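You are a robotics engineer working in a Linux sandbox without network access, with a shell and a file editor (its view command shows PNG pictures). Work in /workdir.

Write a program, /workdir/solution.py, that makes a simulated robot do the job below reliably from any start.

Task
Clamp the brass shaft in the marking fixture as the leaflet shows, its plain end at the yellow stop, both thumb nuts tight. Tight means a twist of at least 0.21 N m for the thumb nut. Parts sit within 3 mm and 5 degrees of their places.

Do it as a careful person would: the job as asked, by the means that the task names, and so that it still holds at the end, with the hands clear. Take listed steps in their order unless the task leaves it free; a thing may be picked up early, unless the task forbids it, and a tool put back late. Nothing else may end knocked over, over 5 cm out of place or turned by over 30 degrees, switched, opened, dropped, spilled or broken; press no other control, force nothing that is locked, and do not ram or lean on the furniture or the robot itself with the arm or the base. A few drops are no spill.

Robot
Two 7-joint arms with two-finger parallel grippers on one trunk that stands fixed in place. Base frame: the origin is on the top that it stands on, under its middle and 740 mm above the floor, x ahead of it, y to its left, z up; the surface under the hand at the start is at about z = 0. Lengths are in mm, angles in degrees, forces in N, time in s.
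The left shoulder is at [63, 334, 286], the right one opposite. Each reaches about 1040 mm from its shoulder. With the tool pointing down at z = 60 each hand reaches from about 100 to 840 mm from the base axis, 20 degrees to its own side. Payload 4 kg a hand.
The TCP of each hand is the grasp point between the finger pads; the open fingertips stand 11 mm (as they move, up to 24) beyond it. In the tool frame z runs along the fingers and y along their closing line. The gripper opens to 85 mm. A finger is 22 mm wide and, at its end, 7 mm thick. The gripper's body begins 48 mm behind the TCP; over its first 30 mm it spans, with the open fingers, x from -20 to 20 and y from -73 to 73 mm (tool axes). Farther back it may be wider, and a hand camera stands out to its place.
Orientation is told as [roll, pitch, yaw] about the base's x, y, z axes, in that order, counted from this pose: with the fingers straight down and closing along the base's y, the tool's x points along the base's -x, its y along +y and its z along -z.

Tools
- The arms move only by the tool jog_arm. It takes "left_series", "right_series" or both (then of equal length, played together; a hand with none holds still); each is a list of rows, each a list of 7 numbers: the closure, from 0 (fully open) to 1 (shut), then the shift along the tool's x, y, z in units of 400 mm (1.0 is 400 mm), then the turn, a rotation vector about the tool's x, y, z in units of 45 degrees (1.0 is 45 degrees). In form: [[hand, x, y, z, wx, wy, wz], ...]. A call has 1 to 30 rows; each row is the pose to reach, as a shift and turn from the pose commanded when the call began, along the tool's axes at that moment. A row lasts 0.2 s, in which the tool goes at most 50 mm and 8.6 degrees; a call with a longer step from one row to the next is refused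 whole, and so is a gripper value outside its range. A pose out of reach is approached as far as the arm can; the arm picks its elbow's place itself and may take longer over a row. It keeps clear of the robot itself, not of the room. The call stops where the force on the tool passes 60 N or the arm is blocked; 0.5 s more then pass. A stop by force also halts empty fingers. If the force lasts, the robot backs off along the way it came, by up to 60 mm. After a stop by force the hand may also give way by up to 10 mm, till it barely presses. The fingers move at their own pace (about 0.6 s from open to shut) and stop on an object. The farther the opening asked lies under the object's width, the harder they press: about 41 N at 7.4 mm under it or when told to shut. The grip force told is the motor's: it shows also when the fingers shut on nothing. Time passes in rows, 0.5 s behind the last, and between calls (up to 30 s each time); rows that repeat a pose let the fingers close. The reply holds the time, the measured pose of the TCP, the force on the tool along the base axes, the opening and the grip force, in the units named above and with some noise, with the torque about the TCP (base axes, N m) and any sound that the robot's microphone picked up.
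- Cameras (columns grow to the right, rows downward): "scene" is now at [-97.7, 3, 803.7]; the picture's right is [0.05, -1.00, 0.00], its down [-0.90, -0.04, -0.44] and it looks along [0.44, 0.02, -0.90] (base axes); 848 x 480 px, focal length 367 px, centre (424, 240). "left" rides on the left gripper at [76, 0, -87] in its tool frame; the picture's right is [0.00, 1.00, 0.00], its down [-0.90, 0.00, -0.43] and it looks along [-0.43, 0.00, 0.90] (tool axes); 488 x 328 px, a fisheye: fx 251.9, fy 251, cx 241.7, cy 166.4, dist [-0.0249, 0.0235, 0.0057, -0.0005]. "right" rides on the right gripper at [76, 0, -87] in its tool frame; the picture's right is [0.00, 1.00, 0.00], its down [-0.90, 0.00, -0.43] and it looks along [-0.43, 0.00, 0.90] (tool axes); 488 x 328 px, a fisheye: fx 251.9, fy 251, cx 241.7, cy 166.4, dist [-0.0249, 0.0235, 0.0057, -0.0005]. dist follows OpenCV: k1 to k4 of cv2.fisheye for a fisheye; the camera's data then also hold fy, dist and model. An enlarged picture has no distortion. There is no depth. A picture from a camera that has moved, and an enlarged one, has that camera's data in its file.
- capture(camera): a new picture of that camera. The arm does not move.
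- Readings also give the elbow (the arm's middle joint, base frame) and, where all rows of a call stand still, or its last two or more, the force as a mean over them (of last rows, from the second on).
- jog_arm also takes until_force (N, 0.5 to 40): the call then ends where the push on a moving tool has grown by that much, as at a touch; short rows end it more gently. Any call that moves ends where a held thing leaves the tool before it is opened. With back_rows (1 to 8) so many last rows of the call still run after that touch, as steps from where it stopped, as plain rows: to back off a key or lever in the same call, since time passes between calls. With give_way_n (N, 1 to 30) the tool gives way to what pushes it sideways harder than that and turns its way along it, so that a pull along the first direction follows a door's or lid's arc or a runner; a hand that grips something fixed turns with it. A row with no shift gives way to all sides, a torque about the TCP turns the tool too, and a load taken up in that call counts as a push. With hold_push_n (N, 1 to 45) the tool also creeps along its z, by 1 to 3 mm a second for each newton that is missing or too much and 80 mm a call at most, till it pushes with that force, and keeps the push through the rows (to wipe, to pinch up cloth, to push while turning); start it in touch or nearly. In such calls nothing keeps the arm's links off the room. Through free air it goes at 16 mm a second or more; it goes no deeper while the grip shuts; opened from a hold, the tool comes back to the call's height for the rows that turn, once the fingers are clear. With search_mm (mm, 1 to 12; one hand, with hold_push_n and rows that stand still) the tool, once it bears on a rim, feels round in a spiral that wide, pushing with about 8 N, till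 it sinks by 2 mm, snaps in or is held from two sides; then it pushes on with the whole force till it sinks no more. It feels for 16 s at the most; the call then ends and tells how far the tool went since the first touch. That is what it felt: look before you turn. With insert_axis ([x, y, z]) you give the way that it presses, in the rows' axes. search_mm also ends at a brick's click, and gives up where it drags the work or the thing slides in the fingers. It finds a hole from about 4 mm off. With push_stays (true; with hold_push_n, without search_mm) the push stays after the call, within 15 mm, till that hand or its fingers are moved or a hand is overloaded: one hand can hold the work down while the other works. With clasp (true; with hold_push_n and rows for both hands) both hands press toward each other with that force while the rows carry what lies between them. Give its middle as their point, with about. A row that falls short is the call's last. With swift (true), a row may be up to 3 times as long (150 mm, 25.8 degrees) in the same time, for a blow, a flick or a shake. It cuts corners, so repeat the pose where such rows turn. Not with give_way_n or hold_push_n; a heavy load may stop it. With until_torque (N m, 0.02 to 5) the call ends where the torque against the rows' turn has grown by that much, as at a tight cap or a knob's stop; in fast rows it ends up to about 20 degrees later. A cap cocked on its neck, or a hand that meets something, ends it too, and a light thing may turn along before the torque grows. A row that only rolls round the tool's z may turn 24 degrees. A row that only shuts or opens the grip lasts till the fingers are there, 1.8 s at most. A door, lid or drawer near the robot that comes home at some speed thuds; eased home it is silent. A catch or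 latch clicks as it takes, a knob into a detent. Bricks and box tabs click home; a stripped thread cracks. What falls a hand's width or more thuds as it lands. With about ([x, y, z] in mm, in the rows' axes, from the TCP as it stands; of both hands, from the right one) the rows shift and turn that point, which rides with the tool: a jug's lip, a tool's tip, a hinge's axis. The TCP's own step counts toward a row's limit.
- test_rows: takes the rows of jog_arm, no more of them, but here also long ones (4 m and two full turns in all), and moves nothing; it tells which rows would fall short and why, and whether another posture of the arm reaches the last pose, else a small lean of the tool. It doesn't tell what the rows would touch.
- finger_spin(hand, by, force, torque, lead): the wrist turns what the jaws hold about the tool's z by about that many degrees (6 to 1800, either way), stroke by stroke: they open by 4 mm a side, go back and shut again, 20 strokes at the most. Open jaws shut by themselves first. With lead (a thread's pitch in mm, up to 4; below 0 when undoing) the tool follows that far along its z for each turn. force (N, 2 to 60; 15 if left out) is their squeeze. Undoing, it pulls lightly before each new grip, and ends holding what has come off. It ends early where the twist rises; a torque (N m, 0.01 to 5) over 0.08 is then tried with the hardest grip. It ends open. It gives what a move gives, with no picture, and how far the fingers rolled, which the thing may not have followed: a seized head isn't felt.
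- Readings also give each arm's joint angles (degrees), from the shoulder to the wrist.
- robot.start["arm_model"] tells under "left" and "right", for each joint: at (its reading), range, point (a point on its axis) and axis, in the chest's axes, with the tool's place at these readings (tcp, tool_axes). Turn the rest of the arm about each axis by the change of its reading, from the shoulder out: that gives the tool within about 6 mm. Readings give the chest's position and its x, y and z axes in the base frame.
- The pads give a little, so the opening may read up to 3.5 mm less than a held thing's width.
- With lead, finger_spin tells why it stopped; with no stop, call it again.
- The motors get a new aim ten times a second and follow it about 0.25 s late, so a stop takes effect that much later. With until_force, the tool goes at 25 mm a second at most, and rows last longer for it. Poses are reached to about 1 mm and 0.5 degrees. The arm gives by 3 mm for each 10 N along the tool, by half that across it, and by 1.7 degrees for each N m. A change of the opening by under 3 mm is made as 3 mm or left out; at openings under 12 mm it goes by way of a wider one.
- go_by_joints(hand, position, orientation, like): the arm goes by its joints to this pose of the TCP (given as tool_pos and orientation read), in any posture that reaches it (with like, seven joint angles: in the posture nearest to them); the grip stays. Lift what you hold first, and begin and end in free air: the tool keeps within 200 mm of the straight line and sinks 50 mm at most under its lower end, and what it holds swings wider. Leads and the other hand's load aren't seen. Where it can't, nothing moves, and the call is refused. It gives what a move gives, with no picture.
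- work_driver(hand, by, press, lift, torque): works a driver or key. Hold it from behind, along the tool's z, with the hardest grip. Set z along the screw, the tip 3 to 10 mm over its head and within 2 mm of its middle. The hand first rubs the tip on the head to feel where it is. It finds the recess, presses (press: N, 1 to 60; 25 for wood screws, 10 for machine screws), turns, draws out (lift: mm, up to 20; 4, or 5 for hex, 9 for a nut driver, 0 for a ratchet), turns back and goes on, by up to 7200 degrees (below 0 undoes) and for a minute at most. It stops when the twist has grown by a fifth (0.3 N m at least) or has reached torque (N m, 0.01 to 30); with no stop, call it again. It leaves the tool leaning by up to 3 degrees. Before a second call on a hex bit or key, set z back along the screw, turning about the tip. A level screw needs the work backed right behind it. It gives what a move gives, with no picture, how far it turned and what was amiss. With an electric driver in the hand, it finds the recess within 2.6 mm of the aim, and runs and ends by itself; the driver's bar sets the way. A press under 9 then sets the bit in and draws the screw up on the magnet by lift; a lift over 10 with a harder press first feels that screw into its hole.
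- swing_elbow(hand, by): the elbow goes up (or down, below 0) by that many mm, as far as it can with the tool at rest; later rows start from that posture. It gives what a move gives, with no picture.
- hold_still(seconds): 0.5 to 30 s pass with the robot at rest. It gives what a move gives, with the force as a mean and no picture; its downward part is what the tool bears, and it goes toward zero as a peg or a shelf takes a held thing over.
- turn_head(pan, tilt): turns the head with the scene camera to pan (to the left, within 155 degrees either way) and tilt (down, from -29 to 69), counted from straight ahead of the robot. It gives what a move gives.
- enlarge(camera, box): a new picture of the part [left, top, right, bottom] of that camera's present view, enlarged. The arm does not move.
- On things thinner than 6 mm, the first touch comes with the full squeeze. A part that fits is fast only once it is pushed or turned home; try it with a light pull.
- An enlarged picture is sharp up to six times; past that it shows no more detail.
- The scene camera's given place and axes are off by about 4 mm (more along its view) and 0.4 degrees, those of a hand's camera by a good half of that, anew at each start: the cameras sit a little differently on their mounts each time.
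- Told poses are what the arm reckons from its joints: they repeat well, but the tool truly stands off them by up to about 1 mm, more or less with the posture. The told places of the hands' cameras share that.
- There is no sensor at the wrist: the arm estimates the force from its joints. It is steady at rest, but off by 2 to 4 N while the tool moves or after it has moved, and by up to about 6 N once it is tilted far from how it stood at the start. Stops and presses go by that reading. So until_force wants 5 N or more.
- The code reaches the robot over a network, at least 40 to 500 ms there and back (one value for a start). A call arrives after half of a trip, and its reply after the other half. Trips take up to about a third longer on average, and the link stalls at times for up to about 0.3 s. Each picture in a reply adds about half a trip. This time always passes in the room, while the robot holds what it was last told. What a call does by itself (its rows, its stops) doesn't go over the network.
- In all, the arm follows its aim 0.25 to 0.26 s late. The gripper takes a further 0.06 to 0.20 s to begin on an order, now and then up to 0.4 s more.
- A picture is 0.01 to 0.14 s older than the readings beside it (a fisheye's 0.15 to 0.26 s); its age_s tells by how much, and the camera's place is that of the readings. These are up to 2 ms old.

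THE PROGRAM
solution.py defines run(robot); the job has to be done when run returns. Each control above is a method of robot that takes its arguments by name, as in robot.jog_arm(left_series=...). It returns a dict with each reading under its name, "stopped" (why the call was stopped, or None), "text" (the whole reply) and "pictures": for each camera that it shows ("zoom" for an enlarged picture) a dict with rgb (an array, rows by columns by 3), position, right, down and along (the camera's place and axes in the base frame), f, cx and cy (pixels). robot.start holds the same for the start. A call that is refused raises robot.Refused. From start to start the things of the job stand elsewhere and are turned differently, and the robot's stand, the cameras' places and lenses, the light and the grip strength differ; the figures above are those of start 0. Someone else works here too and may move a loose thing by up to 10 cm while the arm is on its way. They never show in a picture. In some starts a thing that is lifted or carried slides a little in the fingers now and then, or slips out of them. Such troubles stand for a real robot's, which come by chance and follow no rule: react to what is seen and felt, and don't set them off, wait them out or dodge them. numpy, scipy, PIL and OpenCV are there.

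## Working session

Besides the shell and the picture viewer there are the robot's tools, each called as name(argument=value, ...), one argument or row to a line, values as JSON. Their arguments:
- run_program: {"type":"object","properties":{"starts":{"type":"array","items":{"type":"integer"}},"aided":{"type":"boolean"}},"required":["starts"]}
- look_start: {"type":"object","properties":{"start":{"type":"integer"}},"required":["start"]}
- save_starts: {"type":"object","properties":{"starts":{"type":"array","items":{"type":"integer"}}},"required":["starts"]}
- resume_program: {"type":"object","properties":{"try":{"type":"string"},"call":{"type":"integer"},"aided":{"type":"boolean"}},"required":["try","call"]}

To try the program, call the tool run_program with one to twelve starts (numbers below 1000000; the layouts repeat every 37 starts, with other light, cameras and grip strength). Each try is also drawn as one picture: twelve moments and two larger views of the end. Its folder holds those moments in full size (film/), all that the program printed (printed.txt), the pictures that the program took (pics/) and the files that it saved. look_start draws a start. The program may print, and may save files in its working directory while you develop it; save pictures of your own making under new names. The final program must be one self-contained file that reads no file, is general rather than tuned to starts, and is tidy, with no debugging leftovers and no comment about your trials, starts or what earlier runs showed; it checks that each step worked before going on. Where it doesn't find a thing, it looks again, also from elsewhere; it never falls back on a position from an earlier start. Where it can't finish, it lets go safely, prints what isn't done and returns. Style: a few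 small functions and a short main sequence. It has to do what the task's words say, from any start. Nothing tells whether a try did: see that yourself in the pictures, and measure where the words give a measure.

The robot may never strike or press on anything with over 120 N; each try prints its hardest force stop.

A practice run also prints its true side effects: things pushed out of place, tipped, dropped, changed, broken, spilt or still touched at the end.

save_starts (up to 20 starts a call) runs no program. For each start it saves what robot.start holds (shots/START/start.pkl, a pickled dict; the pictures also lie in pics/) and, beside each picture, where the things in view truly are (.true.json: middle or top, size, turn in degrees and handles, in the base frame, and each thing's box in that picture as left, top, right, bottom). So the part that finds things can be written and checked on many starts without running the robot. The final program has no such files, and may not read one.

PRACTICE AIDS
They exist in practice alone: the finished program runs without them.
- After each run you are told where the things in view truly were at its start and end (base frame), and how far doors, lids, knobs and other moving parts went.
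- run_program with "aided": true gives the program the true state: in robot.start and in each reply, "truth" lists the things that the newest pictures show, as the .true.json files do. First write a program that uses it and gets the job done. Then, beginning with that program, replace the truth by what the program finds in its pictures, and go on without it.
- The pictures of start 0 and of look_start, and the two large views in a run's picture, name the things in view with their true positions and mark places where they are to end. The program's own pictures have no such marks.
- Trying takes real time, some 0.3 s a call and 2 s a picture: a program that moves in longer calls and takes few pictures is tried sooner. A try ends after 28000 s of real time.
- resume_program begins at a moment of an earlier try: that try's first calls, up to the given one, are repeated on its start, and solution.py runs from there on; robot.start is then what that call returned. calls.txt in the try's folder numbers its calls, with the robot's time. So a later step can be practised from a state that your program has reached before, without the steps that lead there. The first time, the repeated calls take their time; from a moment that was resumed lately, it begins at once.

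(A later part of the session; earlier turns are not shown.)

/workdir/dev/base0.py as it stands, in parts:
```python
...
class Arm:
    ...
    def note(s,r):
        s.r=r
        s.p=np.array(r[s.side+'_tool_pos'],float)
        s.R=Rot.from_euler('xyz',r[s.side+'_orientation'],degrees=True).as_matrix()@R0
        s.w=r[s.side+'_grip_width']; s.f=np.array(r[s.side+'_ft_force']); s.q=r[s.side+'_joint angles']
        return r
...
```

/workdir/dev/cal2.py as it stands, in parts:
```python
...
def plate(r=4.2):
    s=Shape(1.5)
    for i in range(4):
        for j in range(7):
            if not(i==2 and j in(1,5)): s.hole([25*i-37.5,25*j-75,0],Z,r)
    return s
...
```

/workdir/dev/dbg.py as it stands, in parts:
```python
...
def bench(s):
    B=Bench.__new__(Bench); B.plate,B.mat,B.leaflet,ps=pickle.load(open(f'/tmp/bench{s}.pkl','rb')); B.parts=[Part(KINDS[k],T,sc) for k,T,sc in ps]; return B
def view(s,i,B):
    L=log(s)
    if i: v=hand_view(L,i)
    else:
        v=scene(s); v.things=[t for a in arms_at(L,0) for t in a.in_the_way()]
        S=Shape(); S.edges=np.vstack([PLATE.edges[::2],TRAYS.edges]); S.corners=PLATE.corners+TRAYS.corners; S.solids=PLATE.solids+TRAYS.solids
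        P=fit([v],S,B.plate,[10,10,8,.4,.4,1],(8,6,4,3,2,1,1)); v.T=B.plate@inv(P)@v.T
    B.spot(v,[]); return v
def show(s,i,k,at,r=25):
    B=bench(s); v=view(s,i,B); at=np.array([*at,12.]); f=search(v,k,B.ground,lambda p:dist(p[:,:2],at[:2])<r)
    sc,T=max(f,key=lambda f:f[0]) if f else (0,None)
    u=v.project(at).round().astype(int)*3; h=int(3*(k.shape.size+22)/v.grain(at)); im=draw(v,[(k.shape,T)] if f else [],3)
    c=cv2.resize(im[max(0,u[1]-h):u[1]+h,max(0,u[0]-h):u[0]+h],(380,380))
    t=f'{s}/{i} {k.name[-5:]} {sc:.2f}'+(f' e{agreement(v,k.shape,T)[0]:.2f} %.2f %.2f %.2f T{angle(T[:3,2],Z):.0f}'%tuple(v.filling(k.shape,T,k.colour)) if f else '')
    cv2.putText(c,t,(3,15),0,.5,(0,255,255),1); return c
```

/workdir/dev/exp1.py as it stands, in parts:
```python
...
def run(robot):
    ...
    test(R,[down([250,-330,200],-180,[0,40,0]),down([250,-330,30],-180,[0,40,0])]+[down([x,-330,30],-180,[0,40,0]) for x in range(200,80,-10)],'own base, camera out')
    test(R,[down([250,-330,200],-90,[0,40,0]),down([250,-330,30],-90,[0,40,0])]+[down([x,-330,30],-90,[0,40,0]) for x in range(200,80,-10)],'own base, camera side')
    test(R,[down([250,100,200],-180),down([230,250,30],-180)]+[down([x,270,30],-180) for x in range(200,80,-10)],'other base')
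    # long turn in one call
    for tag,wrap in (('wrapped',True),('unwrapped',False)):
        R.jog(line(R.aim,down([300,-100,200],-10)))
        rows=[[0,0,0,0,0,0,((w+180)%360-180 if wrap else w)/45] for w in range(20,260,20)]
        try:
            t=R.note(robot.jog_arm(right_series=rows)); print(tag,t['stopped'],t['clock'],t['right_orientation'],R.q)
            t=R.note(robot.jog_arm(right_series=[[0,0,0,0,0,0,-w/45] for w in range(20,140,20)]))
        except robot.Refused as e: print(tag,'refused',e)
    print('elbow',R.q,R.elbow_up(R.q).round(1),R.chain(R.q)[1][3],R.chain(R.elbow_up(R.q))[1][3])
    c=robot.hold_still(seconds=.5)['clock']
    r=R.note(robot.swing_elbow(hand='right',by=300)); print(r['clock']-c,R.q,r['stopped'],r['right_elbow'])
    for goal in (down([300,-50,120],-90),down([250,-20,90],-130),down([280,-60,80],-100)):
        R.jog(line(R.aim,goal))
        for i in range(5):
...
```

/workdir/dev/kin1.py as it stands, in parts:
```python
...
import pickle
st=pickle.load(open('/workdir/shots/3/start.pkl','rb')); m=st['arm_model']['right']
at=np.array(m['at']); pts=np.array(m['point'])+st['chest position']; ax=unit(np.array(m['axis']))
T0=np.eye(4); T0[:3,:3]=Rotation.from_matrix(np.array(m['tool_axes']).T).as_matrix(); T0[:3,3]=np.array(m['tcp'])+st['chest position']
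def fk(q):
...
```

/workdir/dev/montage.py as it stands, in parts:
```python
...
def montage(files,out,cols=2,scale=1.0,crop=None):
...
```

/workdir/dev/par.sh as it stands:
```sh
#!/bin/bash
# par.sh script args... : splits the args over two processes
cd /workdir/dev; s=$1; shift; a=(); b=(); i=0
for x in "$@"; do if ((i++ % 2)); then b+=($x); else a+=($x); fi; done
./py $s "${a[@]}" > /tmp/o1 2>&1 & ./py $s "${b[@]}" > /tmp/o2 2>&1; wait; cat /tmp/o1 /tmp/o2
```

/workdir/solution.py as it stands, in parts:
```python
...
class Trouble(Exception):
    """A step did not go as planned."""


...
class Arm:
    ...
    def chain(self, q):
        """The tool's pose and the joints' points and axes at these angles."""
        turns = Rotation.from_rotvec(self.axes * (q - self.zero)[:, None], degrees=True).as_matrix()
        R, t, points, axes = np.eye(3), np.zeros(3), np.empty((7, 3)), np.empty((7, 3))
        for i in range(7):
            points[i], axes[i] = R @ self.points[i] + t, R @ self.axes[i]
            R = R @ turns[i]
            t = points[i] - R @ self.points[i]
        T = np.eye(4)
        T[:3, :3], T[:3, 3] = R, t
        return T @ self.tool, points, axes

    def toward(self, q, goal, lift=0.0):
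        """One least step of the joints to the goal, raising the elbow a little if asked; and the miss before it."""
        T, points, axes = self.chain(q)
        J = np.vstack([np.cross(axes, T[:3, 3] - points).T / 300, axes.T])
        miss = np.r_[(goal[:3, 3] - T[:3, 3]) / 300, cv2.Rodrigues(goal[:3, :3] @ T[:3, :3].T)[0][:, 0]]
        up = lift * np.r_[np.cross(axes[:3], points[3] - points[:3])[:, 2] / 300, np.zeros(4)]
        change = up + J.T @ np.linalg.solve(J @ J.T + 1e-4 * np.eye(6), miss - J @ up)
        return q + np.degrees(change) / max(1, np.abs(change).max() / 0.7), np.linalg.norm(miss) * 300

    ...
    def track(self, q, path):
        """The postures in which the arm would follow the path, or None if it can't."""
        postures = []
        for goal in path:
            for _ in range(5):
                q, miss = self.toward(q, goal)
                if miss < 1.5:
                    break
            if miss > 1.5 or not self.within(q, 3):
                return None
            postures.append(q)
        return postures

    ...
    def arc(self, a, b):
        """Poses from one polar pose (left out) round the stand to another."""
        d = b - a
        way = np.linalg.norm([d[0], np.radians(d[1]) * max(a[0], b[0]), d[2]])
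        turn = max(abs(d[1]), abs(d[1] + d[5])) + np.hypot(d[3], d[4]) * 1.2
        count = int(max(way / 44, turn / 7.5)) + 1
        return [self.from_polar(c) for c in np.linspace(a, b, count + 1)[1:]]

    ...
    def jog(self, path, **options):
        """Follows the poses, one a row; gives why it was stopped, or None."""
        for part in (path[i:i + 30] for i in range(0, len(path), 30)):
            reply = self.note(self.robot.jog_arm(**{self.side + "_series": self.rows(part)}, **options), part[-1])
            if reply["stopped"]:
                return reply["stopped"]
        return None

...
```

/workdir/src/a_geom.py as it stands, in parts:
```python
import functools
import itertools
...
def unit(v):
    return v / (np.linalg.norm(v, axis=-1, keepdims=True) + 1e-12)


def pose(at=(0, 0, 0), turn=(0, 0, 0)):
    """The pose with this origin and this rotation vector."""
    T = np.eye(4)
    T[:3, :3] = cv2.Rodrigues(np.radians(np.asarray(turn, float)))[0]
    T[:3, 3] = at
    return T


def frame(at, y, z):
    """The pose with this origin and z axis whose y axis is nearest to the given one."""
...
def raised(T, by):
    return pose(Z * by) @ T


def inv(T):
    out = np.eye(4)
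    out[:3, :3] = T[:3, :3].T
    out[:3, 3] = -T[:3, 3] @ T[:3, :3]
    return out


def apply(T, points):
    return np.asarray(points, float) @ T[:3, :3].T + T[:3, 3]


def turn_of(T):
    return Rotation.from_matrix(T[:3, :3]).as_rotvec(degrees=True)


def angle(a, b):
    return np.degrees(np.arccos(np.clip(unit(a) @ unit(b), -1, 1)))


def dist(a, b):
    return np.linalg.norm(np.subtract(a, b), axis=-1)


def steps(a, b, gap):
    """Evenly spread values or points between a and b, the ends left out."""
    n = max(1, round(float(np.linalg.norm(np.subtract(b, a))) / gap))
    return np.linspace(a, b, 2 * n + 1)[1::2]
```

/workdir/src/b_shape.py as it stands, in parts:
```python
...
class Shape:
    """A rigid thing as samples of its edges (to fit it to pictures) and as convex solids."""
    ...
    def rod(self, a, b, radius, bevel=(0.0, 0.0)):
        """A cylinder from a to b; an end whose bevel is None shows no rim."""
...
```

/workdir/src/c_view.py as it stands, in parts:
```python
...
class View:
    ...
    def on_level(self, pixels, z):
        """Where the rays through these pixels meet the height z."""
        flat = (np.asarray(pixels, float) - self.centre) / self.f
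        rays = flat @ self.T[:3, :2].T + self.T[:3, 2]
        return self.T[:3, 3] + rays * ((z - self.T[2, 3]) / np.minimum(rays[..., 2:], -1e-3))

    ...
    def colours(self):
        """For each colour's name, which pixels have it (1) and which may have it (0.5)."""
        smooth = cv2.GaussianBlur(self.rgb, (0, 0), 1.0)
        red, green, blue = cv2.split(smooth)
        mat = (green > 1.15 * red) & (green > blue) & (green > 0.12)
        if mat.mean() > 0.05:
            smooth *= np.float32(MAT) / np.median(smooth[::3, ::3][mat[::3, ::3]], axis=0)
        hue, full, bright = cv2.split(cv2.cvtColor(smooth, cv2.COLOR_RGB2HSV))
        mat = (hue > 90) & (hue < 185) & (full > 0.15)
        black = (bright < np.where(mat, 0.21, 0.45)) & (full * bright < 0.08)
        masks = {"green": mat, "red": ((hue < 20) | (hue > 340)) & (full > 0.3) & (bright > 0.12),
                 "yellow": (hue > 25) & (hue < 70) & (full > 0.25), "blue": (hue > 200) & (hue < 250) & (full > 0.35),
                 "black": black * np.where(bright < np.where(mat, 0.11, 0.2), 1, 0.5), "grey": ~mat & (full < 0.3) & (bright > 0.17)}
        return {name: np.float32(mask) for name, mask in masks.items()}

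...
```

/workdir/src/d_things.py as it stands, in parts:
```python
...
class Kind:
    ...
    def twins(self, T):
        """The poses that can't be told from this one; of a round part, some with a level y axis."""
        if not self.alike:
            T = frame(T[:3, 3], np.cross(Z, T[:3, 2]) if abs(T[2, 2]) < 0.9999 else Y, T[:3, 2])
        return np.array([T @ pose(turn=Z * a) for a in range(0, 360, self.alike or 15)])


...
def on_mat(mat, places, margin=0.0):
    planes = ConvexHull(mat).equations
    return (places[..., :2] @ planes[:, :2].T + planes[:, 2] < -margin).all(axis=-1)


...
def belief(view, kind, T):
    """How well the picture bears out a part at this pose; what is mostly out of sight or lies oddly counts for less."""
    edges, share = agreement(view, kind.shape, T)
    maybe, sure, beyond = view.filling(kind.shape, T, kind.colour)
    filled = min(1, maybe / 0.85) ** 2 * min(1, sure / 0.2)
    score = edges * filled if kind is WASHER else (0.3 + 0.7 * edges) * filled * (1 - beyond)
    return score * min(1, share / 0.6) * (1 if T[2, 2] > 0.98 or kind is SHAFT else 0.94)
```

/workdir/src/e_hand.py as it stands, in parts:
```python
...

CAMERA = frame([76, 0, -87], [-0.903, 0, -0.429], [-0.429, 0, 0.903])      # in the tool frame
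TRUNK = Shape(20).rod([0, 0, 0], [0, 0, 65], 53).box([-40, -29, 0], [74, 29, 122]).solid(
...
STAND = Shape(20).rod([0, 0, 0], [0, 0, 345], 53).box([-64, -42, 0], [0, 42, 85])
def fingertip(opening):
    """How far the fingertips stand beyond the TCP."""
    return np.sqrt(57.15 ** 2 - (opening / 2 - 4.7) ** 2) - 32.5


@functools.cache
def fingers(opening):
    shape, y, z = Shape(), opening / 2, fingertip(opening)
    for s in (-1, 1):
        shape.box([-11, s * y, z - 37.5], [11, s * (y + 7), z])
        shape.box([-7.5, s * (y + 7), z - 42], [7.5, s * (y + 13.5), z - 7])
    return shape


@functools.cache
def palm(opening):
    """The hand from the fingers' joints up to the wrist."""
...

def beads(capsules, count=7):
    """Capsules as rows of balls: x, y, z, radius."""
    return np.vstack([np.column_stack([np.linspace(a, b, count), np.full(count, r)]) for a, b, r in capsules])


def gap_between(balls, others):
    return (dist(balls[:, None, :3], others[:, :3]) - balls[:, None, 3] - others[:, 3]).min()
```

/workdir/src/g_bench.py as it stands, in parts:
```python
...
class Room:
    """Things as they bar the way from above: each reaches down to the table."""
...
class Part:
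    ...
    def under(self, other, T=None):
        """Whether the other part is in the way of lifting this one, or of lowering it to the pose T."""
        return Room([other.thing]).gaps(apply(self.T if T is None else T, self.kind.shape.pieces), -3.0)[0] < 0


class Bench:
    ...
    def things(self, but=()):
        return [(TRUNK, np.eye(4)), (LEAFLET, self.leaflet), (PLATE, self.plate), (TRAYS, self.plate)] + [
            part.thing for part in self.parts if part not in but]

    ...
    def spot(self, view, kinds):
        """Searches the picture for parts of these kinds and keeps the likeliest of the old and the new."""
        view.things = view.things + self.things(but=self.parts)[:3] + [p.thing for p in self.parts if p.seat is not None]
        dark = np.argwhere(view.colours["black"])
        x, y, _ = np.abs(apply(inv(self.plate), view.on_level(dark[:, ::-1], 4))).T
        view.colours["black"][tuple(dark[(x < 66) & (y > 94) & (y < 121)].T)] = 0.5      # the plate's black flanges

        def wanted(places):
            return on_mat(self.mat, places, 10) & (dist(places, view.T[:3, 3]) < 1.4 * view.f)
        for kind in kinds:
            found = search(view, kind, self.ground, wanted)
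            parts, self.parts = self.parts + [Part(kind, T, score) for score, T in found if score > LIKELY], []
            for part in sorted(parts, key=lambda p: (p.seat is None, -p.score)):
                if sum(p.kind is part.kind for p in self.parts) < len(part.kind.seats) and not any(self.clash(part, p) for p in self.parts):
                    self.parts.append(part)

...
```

```bash
cd /workdir/dev; ./py - <<'E'
from dbg import *
ims=[show(*a) for a in [(9,0,WASHER,(340,-155)),(9,0,WASHER,(261,-450)),(11,0,WASHER,(340,145)),(11,0,WASHER,(269,-79)),(21,0,WASHER,(197,-245)),(26,0,WASHER,(216,-396)),(2,0,WASHER,(227,-239)),(13,7,NUT,(239,-513)),(13,7,NUT,(206,-543)),(23,7,NUT,(294,-590)),(23,7,NUT,(385,-446)),(29,7,NUT,(180,-516),12),(29,0,NUT,(179,-139)),(35,0,POST,(19,262)),(35,6,POST,(19,262)),(35,0,POST,(253,240)),(30,7,SHAFT,(380,-190),60),(16,7,NUT,(115,-434)),(24,7,NUT,(157,-486)),(24,7,NUT,(121,-418))]]
montage(ims,'/tmp/c1.png',5)
E
```

```text
(no output)
```

View /tmp/c1.png

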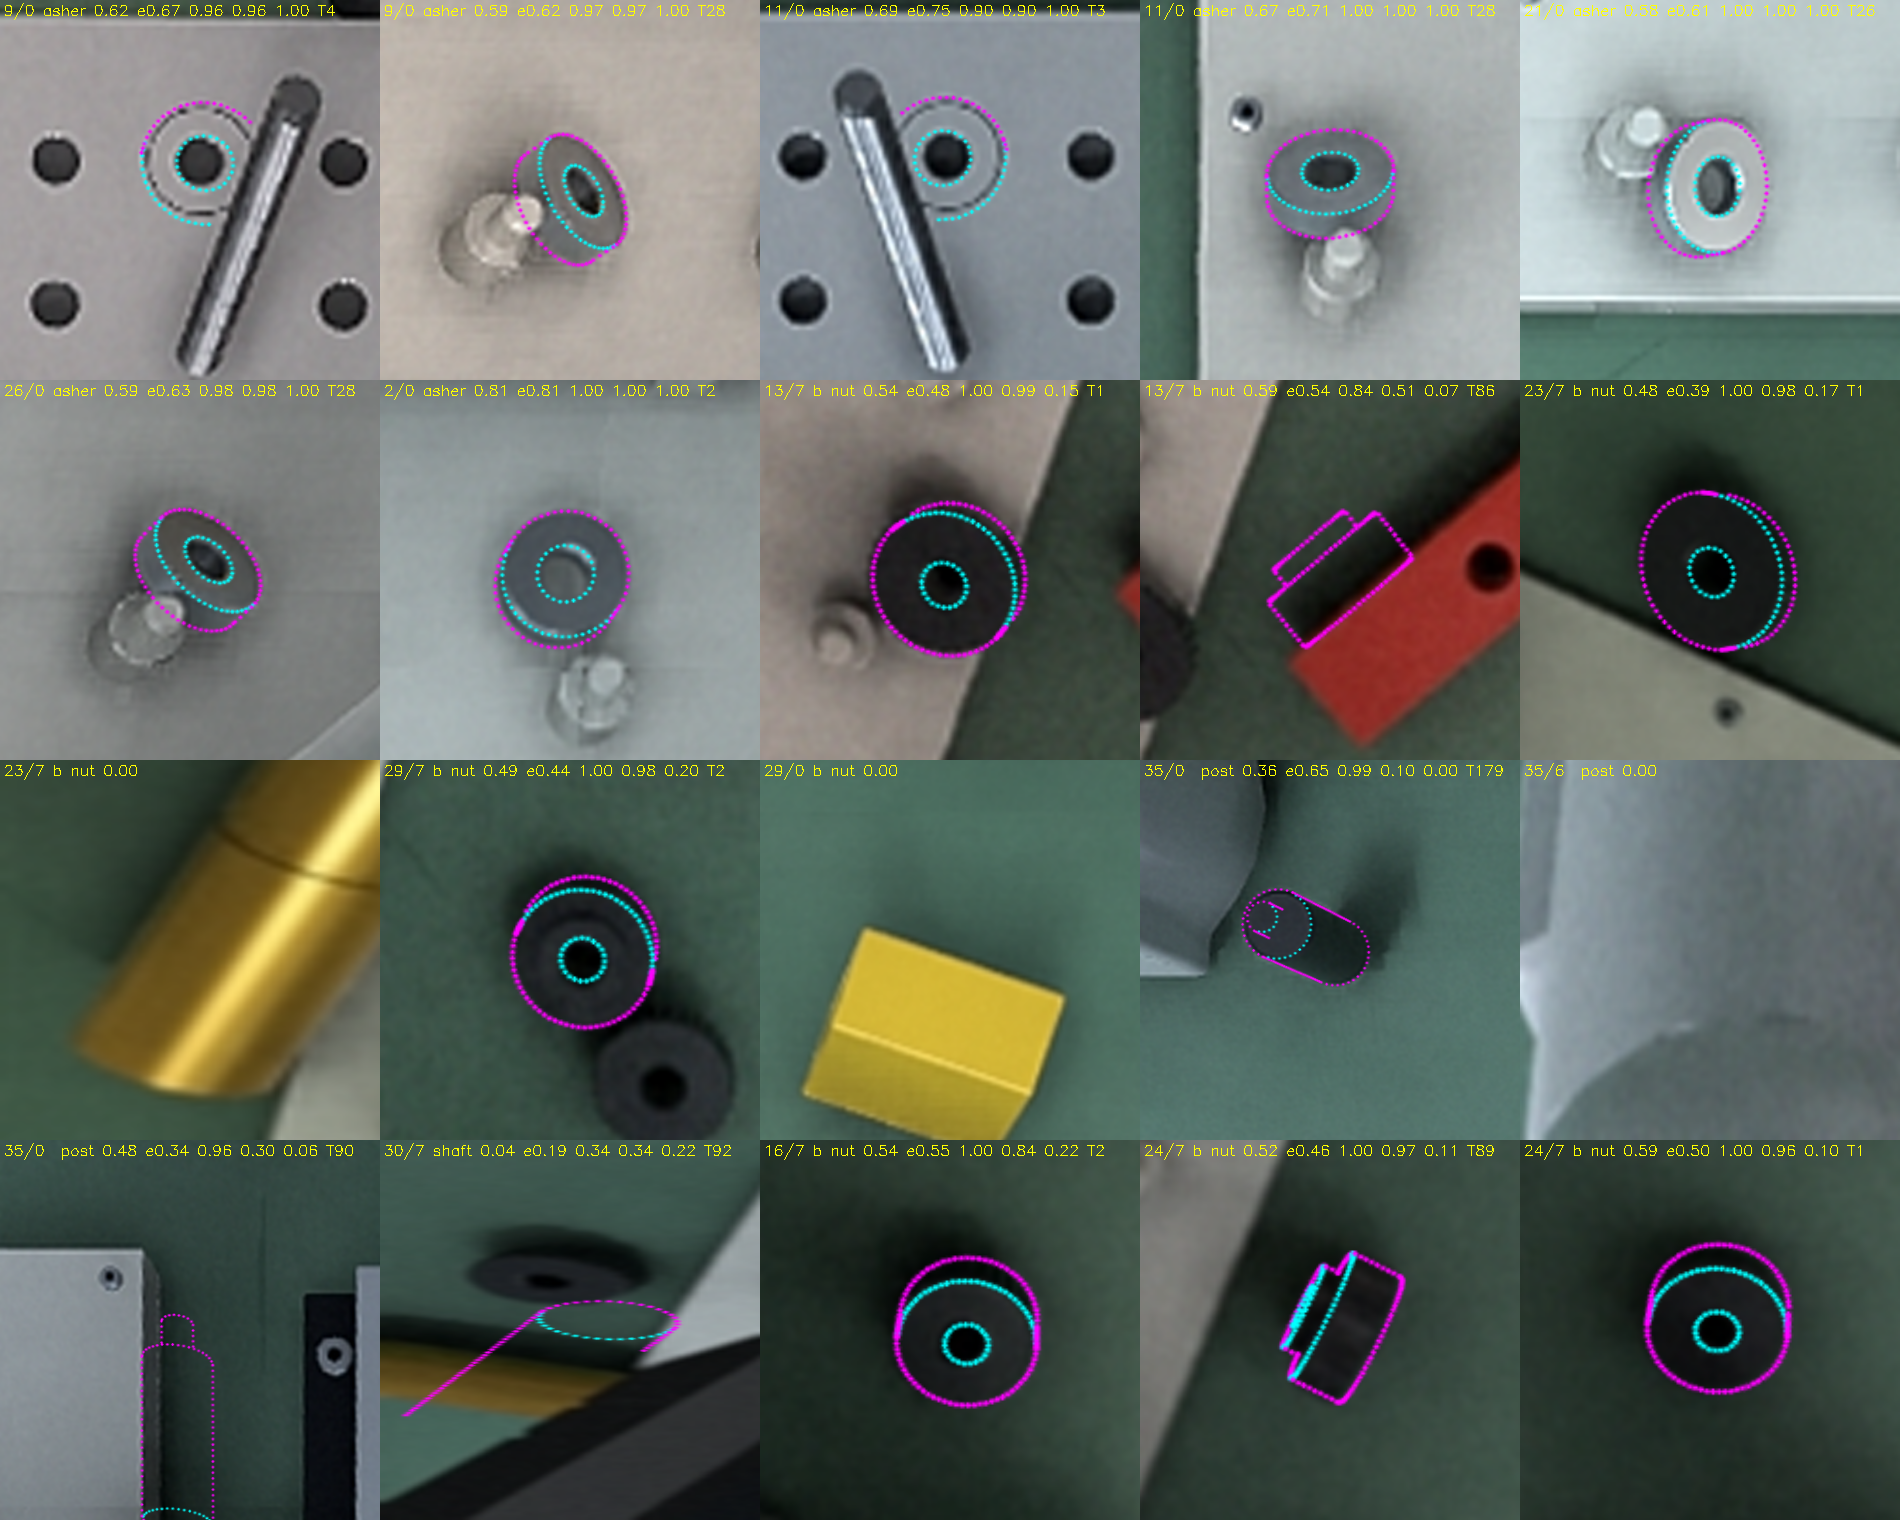

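```bash
cd /workdir && python3 - <<'E'
s=open('src/c_view.py').read()
s=s.replace('''black * np.where(bright < np.where(mat, 0.11, 0.2), 1, 0.5)''','''black * np.where(bright < np.where(mat, 0.05, 0.26), 1, 0.5)''')
open('src/c_view.py','w').write(s)
s=open('src/d_things.py').read()
s=s.replace("min(1, sure / 0.2)","min(1, sure / 0.25)")
open('src/d_things.py','w').write(s)
s=open('src/g_bench.py').read()
a=s.index('        dark = np.argwhere'); b=s.index('        def wanted')
s=s[:a]+'''        for colour, z, low, high in (("black", 4, (0, 94), (66, 121)), ("grey", 18, (25, 38), (50, 62))):
            pixels = np.argwhere(view.colours[colour])          # the plate's flanges and printed rings look like parts
            at = np.abs(apply(inv(self.plate), view.on_level(pixels[:, ::-1], z)))[:, :2]
            view.colours[colour][tuple(pixels[((at >= low) & (at < high)).all(axis=1)].T)] = 0.5

'''+s[b:]
open('src/g_bench.py','w').write(s)
E
(dev/par.sh det2.py 0 1 2 4 5 7 9 11 13 14 15 16 20 21 23 24 25 26 27 29 30 33 34 35 > /tmp/detall.txt 2>&1 &) ; sleep 1; echo started
```

```text
started
```

```bash
cd /workdir && cat > src/f_arm.py <<'E'
# ---------------------------------------------------------------- the arms

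WRIST = 310     # from the TCP back to the wrist joint


class Trouble(Exception):
    """A step did not go as planned."""


def stride(A, B):
    return max(dist(A[:3, 3], B[:3, 3]) / 44, np.linalg.norm(turn_of(inv(A) @ B)) / 7.5)


def line(A, B, step=44.0):
    """Poses from A (left out) straight to B, each a row's length at most from the one before."""
    turn, count = turn_of(inv(A) @ B), int(max(stride(A, B), dist(A[:3, 3], B[:3, 3]) / step)) + 1
    return [pose((B[:3, 3] - A[:3, 3]) * t) @ A @ pose(turn=turn * t) for t in np.arange(1, count + 1) / count]


class Linkage:
    """The model of one arm. Angles and poses may come in stacks."""

    def __init__(self, model, chest):
        self.zero, self.range = np.array(model["at"]), np.array(model["range"])
        self.points, self.axes = np.array(model["point"]) + chest, unit(np.array(model["axis"]))
        self.tool = frame(model["tcp"] + chest, *np.array(model["tool_axes"])[1:])
        self.foot = self.points[0] * [1, 1, 0]

    def chain(self, q):
        """The tool's pose and the joints' points and axes at these angles."""
        turns = Rotation.from_rotvec((self.axes * (q - self.zero)[..., None]).reshape(-1, 3), degrees=True)
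        T, points, axes = np.tile(np.eye(4), (*q.shape[:-1], 1, 1)), [], []
        for turn, point, axis in zip(np.moveaxis(turns.as_matrix().reshape(*q.shape, 3, 3), -3, 0), self.points, self.axes):
            points.append(T[..., :3, :3] @ point + T[..., :3, 3])
            axes.append(T[..., :3, :3] @ axis)
            T[..., :3, :3] = T[..., :3, :3] @ turn
            T[..., :3, 3] = points[-1] - T[..., :3, :3] @ point
        return T @ self.tool, np.stack(points, axis=-2), np.stack(axes, axis=-2)

    def toward(self, q, goal, lift=0.0):
        """One least step of the joints to the goal, raising the elbow a little if asked; and the miss before it."""
        T, points, axes = self.chain(q)
        Jt = np.concatenate([np.cross(axes, T[..., None, :3, 3] - points) / 300, axes], axis=-1)
        J = Jt.swapaxes(-1, -2)
        turn = Rotation.from_matrix(goal[..., :3, :3] @ T[..., :3, :3].swapaxes(-1, -2)).as_rotvec()
        miss = np.concatenate([(goal - T)[..., :3, 3] / 300, turn], axis=-1)[..., None]
        up = lift * np.cross(axes, points[..., 3:4, :] - points)[..., 2:] / 300 * (np.arange(7) < 3)[:, None]
        change = (up + Jt @ np.linalg.solve(J @ Jt + 1e-4 * np.eye(6), miss - J @ up))[..., 0]
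        return q + np.degrees(change) / np.maximum(1, np.abs(change).max(axis=-1, keepdims=True) / 0.7), dist(miss[..., 0], 0) * 300

    def spare(self, q):
        """How far the angles are from the nearest limit, in shares of the least that a planned pose must have."""
        room = np.minimum(q - self.range[:, 0], self.range[:, 1] - q) / [10, 10, 10, 2, 10, 6, 15]
        return np.minimum(room.min(axis=-1), (q[..., 3] - 8) / 28)

    def posture(self, T):
        """The angles, elbow up, at which the tool has this pose, and their spare (0 if it is out of reach)."""
        x, y, _ = np.moveaxis(T[..., :3, 3] - WRIST * T[..., :3, 2] - self.foot, -1, 0)
        bearing, heading = np.degrees(np.arctan2(y, x)), np.degrees(np.arctan2(T[..., 0, 1], -T[..., 1, 1]))
        q = np.tile([0, 25, 0, 95, 0, 60, 0.0], (*T.shape[:-2], 1))
        q[..., 0], q[..., 6] = bearing * self.axes[0, 2], ((heading - bearing + 180) % 360 - 180) * self.axes[6, 2]
        for lift in [0] * 3 + [0.5] * 4 + [0] * 2:
            q, miss = self.toward(q, T, lift)
        return q, self.spare(q) * (miss < 1.5)

    def track(self, q, path):
        """The postures in which the arm would follow the path, or None if it can't."""
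        postures = []
        for goal in path:
            for _ in range(3):
                q, miss = self.toward(q, goal)
            if miss > 3 or self.spare(q) < 0.25:
                return None
            postures.append(q)
        return postures

    def polar(self, T):
        """A tool pose as the wrist's radius and bearing from the stand, the TCP's height, a lean (two angles) and a roll."""
        x, y, _ = apply(T, -WRIST * Z) - self.foot
        bearing = np.degrees(np.arctan2(y, x))
        T = pose(turn=-bearing * Z) @ T
        lean = unit(np.cross(-Z, T[:3, 2])) * angle(-Z, T[:3, 2])
        across = pose(turn=-lean) @ T[:, 0]
        return np.array([np.hypot(x, y), bearing, T[2, 3], *lean[:2], np.degrees(np.arctan2(across[1], across[0]))])

    def from_polar(self, c):
        T = pose(self.foot, c[1] * Z) @ pose(c[0] * X, [c[3], c[4], 0]) @ pose(turn=c[5] * Z) @ pose(-WRIST * Z, 180 * X)
        return raised(T, c[2] - T[2, 3])

    def arc(self, a, b):
        """Poses from one polar pose (left out) round the stand to another."""
        rough = [self.from_polar(c) for c in np.linspace(a, b, 7)]
        count = int(6.2 * max(map(stride, rough, rough[1:]))) + 1
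        return [self.from_polar(c) for c in np.linspace(a, b, count + 1)[1:]]

    def limbs(self, q):
        """Balls that fill the upper arm, the forearm and the hand."""
        T, p, _ = self.chain(q)
        return beads([(p[1], p[3], 52), (p[3], p[5], 48), (p[5], apply(T, [0, 0, -110]), 44), (apply(T, [70, 0, -120]), T[:3, 3], 40)])


class Arm(Linkage):
    """One arm with its latest readings and its plain moves."""

    def __init__(self, robot, side):
        super().__init__(robot.start["arm_model"][side], np.array(robot.start["chest position"]))
        self.robot, self.side, self.opening, self.mount = robot, side, 85, np.eye(4)
        self.parking = self.from_polar([250, 66 * np.sign(self.foot[1]), 330, 0, 0, 0])
        self.parked = self.limbs(self.posture(self.parking)[0])
        self.note(robot.start)

    def note(self, reply, aim=None):
        self.T = pose(reply[self.side + "_tool_pos"])
        self.T[:3, :3] = Rotation.from_euler("xyz", reply[self.side + "_orientation"], degrees=True).as_matrix() * [-1, 1, -1]
        self.aim = aim if aim is not None and not reply["stopped"] and stride(aim, self.T) < 0.1 else self.T
        self.q, self.width = np.array(reply[self.side + "_joint angles"]), reply[self.side + "_grip_width"]
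        self.force = np.array(reply[self.side + "_ft_force"])
        return reply

    def in_the_way(self):
        """The arm's shapes with their poses, as they hide things from a camera."""
        p, opening = self.chain(self.q)[1], round(self.width)
        limbs = Shape(100).rod(p[1], p[3], 62).rod(p[3], p[5], 55)
        return [(STAND, pose(self.foot)), (limbs, np.eye(4)), (palm(opening), self.T), (fingers(opening), self.T)]

    def jog(self, path, **options):
        """Follows the poses, one a row; gives why it was stopped, or None."""
        for part in (path[i:i + 30] for i in range(0, len(path), 30)):
            shifts = [inv(self.aim) @ T for T in part]
            rows = [[1 - self.opening / 85, *(D[:3, 3] / 400).tolist(), *(turn_of(D) / 45).tolist()] for D in shifts]
            reply = self.note(self.robot.jog_arm(**{self.side + "_series": rows}, **options), part[-1])
            if reply["stopped"]:
                return reply["stopped"]
        return None

    def go(self, path):
        stopped = self.jog(path)
        if stopped or stride(self.T, path[-1]) > 0.3:
            raise Trouble(f"the {self.side} arm did not arrive ({stopped})")

    def settle(self, goal):
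        """Goes straight to the goal and takes out what error is left."""
        self.go(line(self.aim, goal))
        for _ in range(3):
            if dist(goal[:2, 3], self.T[:2, 3]) > 0.25:
                self.go([pose(0.7 * (goal - self.T)[:3, 3]) @ self.aim])

    def feel(self, shift, force=8, step=5.0):
        """Moves by the shift or until it touches something; gives the way that is left."""
        goal = self.T[:3, 3] + shift
        self.jog(line(self.aim, pose(shift) @ self.aim, step), until_force=force)
        return (goal - self.T[:3, 3]) @ unit(shift)

    def set_opening(self, opening):
        self.opening = opening
        self.jog([self.aim])

    def rest(self):
        self.note(self.robot.hold_still(seconds=0.5), self.aim)

    def raise_elbow(self):
        best, spare = self.posture(self.T)
        if not spare or self.chain(best)[1][3, 2] - self.chain(self.q)[1][3, 2] > 8:
            self.note(self.robot.swing_elbow(hand=self.side, by=400), self.aim)


E
cat > src/h_plan.py <<'E'
# ---------------------------------------------------------------- planning a move

Grip = collections.namedtuple("Grip", "width T shifts costs")       # hand poses of one attitude, in the part's frame
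Move = collections.namedtuple("Move", "cost arm part width start grasp goal seat")
TOO_HARD = 11.0     # a cost


@functools.cache
def grips(kind):
    """All ways to take a part of this kind; they cost less the more the pads cover and the nearer to its middle."""
    found = []
    for axis, width, low, high in kind.faces:
        patch = np.array(list(itertools.product(*(steps(a, b, dist(low, high) / 16) for a, b in zip(low, high)))))
        centre, fine = patch.mean(axis=0), dist(low, high) / 10
        for side, a in itertools.product((1, -1) if kind.alike else (1,), np.arange(0, 360, 7.5)):
            T = frame(centre, side * axis, apply(pose(turn=axis * a), X if axis is Z else -Z))
            x, _, z = apply(inv(T), patch).T
            across = np.arange(0, x.max() + 8, 1 if kind is VEE and axis is X else 3)
            dx, dz = (g.reshape(-1, 1) for g in np.meshgrid(np.r_[across, -across[1:]], np.arange(z.min() + 2, z.max() + 9, min(fine, 3))))
            inset = np.minimum(11 - np.abs(x - dx), np.minimum(dz - z, z - dz + 37.5))
            cover = np.clip(inset / 5, 0, 1)
            good = inset.max(axis=1) > 2.5
            off = dist(cover[good] @ patch / cover[good].sum(axis=1, keepdims=True), centre)
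            shifts = dx[good] * T[:3, 0] + (dz[good] - fingertip(width)) * T[:3, 2]
            found.append(Grip(width, T, shifts, off / 20 + np.abs(dx[good, 0]) / 30 - 0.8 * np.log(cover[good].sum(axis=1) / min(len(patch), 120))))
    return found


def square(kind):
    """The grips that have the hand's axis on the part's own, so that a roll of the wrist spins it."""
    grip = next(grip for grip in grips(kind) if grip.T[2, 2] < -0.999)
    centred = dist(grip.shifts[:, :2], 0) < 0.1
    return [grip._replace(shifts=grip.shifts[centred], costs=grip.costs[centred])]


class Planner:
    """Chooses the arm, the grip and the place for the next move. After a failure, whim varies its choice."""

    def __init__(self, bench, arms):
        self.bench, self.arms, self.whim = bench, arms, np.zeros((3, 3))

    def room(self, but=()):
        return Room([(TABLE, np.eye(4))] + [(STAND, pose(arm.foot)) for arm in self.arms] + self.bench.things(but))

    def ease(self, arm, tools):
        """For each tool pose, a cost that grows as it leans or nears the arm's limits, and the arm's angles there."""
        lean, cant = np.degrees(np.arccos(np.clip(-tools[..., 2, 2], -1, 1))), np.degrees(np.arcsin(np.clip(np.abs(tools[..., 2, 1]), 0, 1)))
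        cost, q, fair = np.full(lean.shape, np.inf), np.zeros((*lean.shape, 7)), (lean < 63) & (cant < 31)
        if fair.any():
            q[fair], spare = arm.posture(tools[fair])
            whim = 1 + np.sin(np.sum(tools[fair][:, :3, :3] * self.whim, axis=(1, 2)))
            cost[fair] = np.where(spare > 1, 0.8 / np.clip(spare, 1, 4) + (q[fair][:, 6] / 220) ** 2 + whim * self.whim.any(), np.inf)
        return cost + (lean / 42) ** 2 + (cant / 12) ** 2, q

    def limbs_clear(self, arm, q, room):
        balls = arm.limbs(q)
        other = next(other for other in self.arms if other is not arm)
        return gap_between(balls, other.parked) > 15 and room.gaps(balls[7:15, None, :3], balls[7:15, 3] + 10)[0] > 0

    def holds(self, arm, room, grip, poses, ease, q, limit):
        """For each of the grip's shifts, the least cost of holding the part at one of the poses, and that pose's number."""
        table = np.full((len(poses), len(grip.shifts)), np.inf)
        for i in np.argsort(ease)[:24]:
            if ease[i] < limit and self.limbs_clear(arm, q[i], room):
                pieces, pads = hand(grip.width, grip.width + 6)
                gaps = room.gaps(apply(poses[i] @ grip.T, pieces), pads, grip.shifts @ poses[i, :3, :3].T)
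                table[i] = ease[i] + np.where(gaps > 0.6, 2 / np.maximum(gaps, 0.6), np.inf)
        return table.min(axis=0), table.argmin(axis=0)

    def best(self, part, goals, extra, choice, arms, room, starts):
        """The cheapest move of the part from one of the starts (none if it is in the hand) to one of the goals, or None."""
        options, attitudes = [], np.array([grip.T for grip in choice])[:, None]
        for arm in arms:
            take, at_start = self.ease(arm, starts @ attitudes)
            usable = np.flatnonzero(np.isfinite(take.min(axis=1)) if len(starts) else [True])
            put, at_goal = self.ease(arm, goals @ attitudes[usable])
            for i, ease, q in zip(usable, put + extra, at_goal):
                ends = [(goals, ease, q), (starts, take[i], at_start[i])][:1 + bool(len(starts))]
                options.append((choice[i].costs.min() + sum(end[1].min() for end in ends), arm, choice[i], ends))
        move, limit = None, TOO_HARD + np.min(extra)
        for bound, arm, grip, ends in sorted(options, key=lambda option: option[0]):
            if bound < limit:
                costs, which = zip(*(self.holds(arm, room, grip, *end, end[1].min() + limit - bound) for end in ends))
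                total = grip.costs + sum(costs)
                if total.min() < limit:
                    k, limit = total.argmin(), total.min()
                    move = Move(limit, arm, part, grip.width, ends[-1][0][which[-1][k]], pose(grip.shifts[k]) @ grip.T, goals[which[0][k]], None)
        return move

    def to_seat(self, part, seat, but=(), held=None):
        """The best move of the part to the seat; held is the move by which it came into the hand, if it is there."""
        kind, goal = part.kind, self.bench.plate @ seat
        if any(part.under(other, T) for other in self.bench.parts if other is not part and other not in but
               for T in [goal] + [part.T] * (held is None) if other.seat is None or T is not goal):
            return None
        move = self.best(part, kind.twins(goal), 0, *self.ways(part, held, square if kind is NUT else grips, but))
        return move and move._replace(seat=seat)

    def aside(self, part, held=None):
        """The best move of the part to a free spot on the mat, as nearly upright as can be."""
        kind = part.kind
        if held is None and any(part.under(other) for other in self.bench.parts if other is not part):
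            return None
        rests = [(T, 0.06 * abs(angle(rest[:3, 2], Z) - angle(kind.seats[0][:3, 2], Z))) for rest in kind.rests
                 if round(rest[2, 2], 3) in (-1, 0, 1) for T in kind.twins(rest)[::12]]
        options = [(pose(spot, Z * a) @ T, cost + far) for spot, far in self.spots(part) for T, cost in rests for a in range(0, 360, 30)]
        return self.best(part, *map(np.array, zip(*options)), *self.ways(part, held, grips)) if options else None

    def ways(self, part, held, choose, but=()):
        room = self.room([part, *but])
        if held is None:
            return choose(part.kind), self.arms, room, part.kind.twins(part.T)
        return [Grip(held.width, held.grasp, np.zeros((1, 3)), np.zeros(1))], [held.arm], room, np.zeros((0, 4, 4))

    def spots(self, part):
        """A few free places on the mat, with their costs, from which an arm can well take the part to the plate."""
        grid = np.array(list(itertools.product(range(100, 560, 20), range(-600, 600, 20), [0])))
        middle, room = self.bench.plate[:3, 3], Room(self.bench.things([part]))
        handy = np.any([(np.abs(dist(grid, arm.foot) - 465) < 175) & (abs(dist(middle, arm.foot) - 490) < 190) for arm in self.arms], axis=0)
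        grid = grid[handy & on_mat(self.bench.mat, grid, 60)]
        wide, narrow = (room.gaps(np.zeros((1, 1, 3)), part.kind.shape.size + margin, grid) > 0 for margin in (70, 30))
        costs = np.where(wide, 0, np.where(narrow, 0.7, np.inf)) + (dist(grid, middle) + dist(grid, part.T[:3, 3])) / 1000
        found = []
        while len(found) < 4 and np.isfinite(costs).any():
            found.append((grid[costs.argmin()], costs.min()))
            costs[dist(grid, found[-1][0]) < 130] = np.inf
        return found

    def next_move(self, kind, seat):
        """The move that fills the seat, or else one that makes room or brings a part into a better position for it."""
        loose = [part for part in self.bench.parts if part.seat is None]
        parts, target = [part for part in loose if part.kind is kind], (self.bench.plate @ seat)[:3, 3]
        moves = [self.to_seat(part, seat) for part in parts]
        for part in parts * (not any(moves)):
            def away(other):
                return min(dist(other.T[:3, 3], place) for place in (target, part.T[:3, 3])) - other.kind.shape.size
            near = sorted((other for other in self.bench.parts if other is not part and other in loose and away(other) < 90), key=away)
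            blocker = next((other for i, other in enumerate(near) if self.to_seat(part, seat, near[:i + 1])), None)
            moves.append(blocker and self.aside(blocker) or self.aside(part) or next(filter(None, map(self.aside, near)), None))
        if not any(moves):
            raise Trouble(f"no way was found to bring the {kind.name} to its place")
        return min(filter(None, moves), key=lambda move: move.cost)


E
python3 - <<'E'
s=open('src/a_geom.py').read()
s=s.replace("import functools","import collections\nimport functools")
open('src/a_geom.py','w').write(s)
s=open('src/e_hand.py').read()
s=s.replace('''def beads(''','''@functools.cache
def hand(shut, wide):
    """The hand's convex pieces as it moves between two openings, and how much to thicken each for safety."""
    pieces = np.concatenate([fingers(shut).pieces[:, :12], fingers(wide).pieces[:, :12]], axis=1)
    wrist = Shape(50).rod([0, 0, -WRIST - 45], [0, 0, -200], 46)
    pieces = np.vstack([pieces, palm(wide).pieces, wrist.pieces])
    return pieces, np.r_[np.zeros(4), np.full(6, 1.0), np.full(len(pieces) - 10, 4.0)]


def beads(''')
s=s.replace("CAMERA = ","WRIST = 310         # from the TCP back to the wrist joint\nCAMERA = ")
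open('src/e_hand.py','w').write(s)
s=open('src/f_arm.py').read()
s=s.replace("WRIST = 310     # from the TCP back to the wrist joint\n\n\n","")
open('src/f_arm.py','w').write(s)
E
cat /tmp/detall.txt
```

```text
(no output)
```

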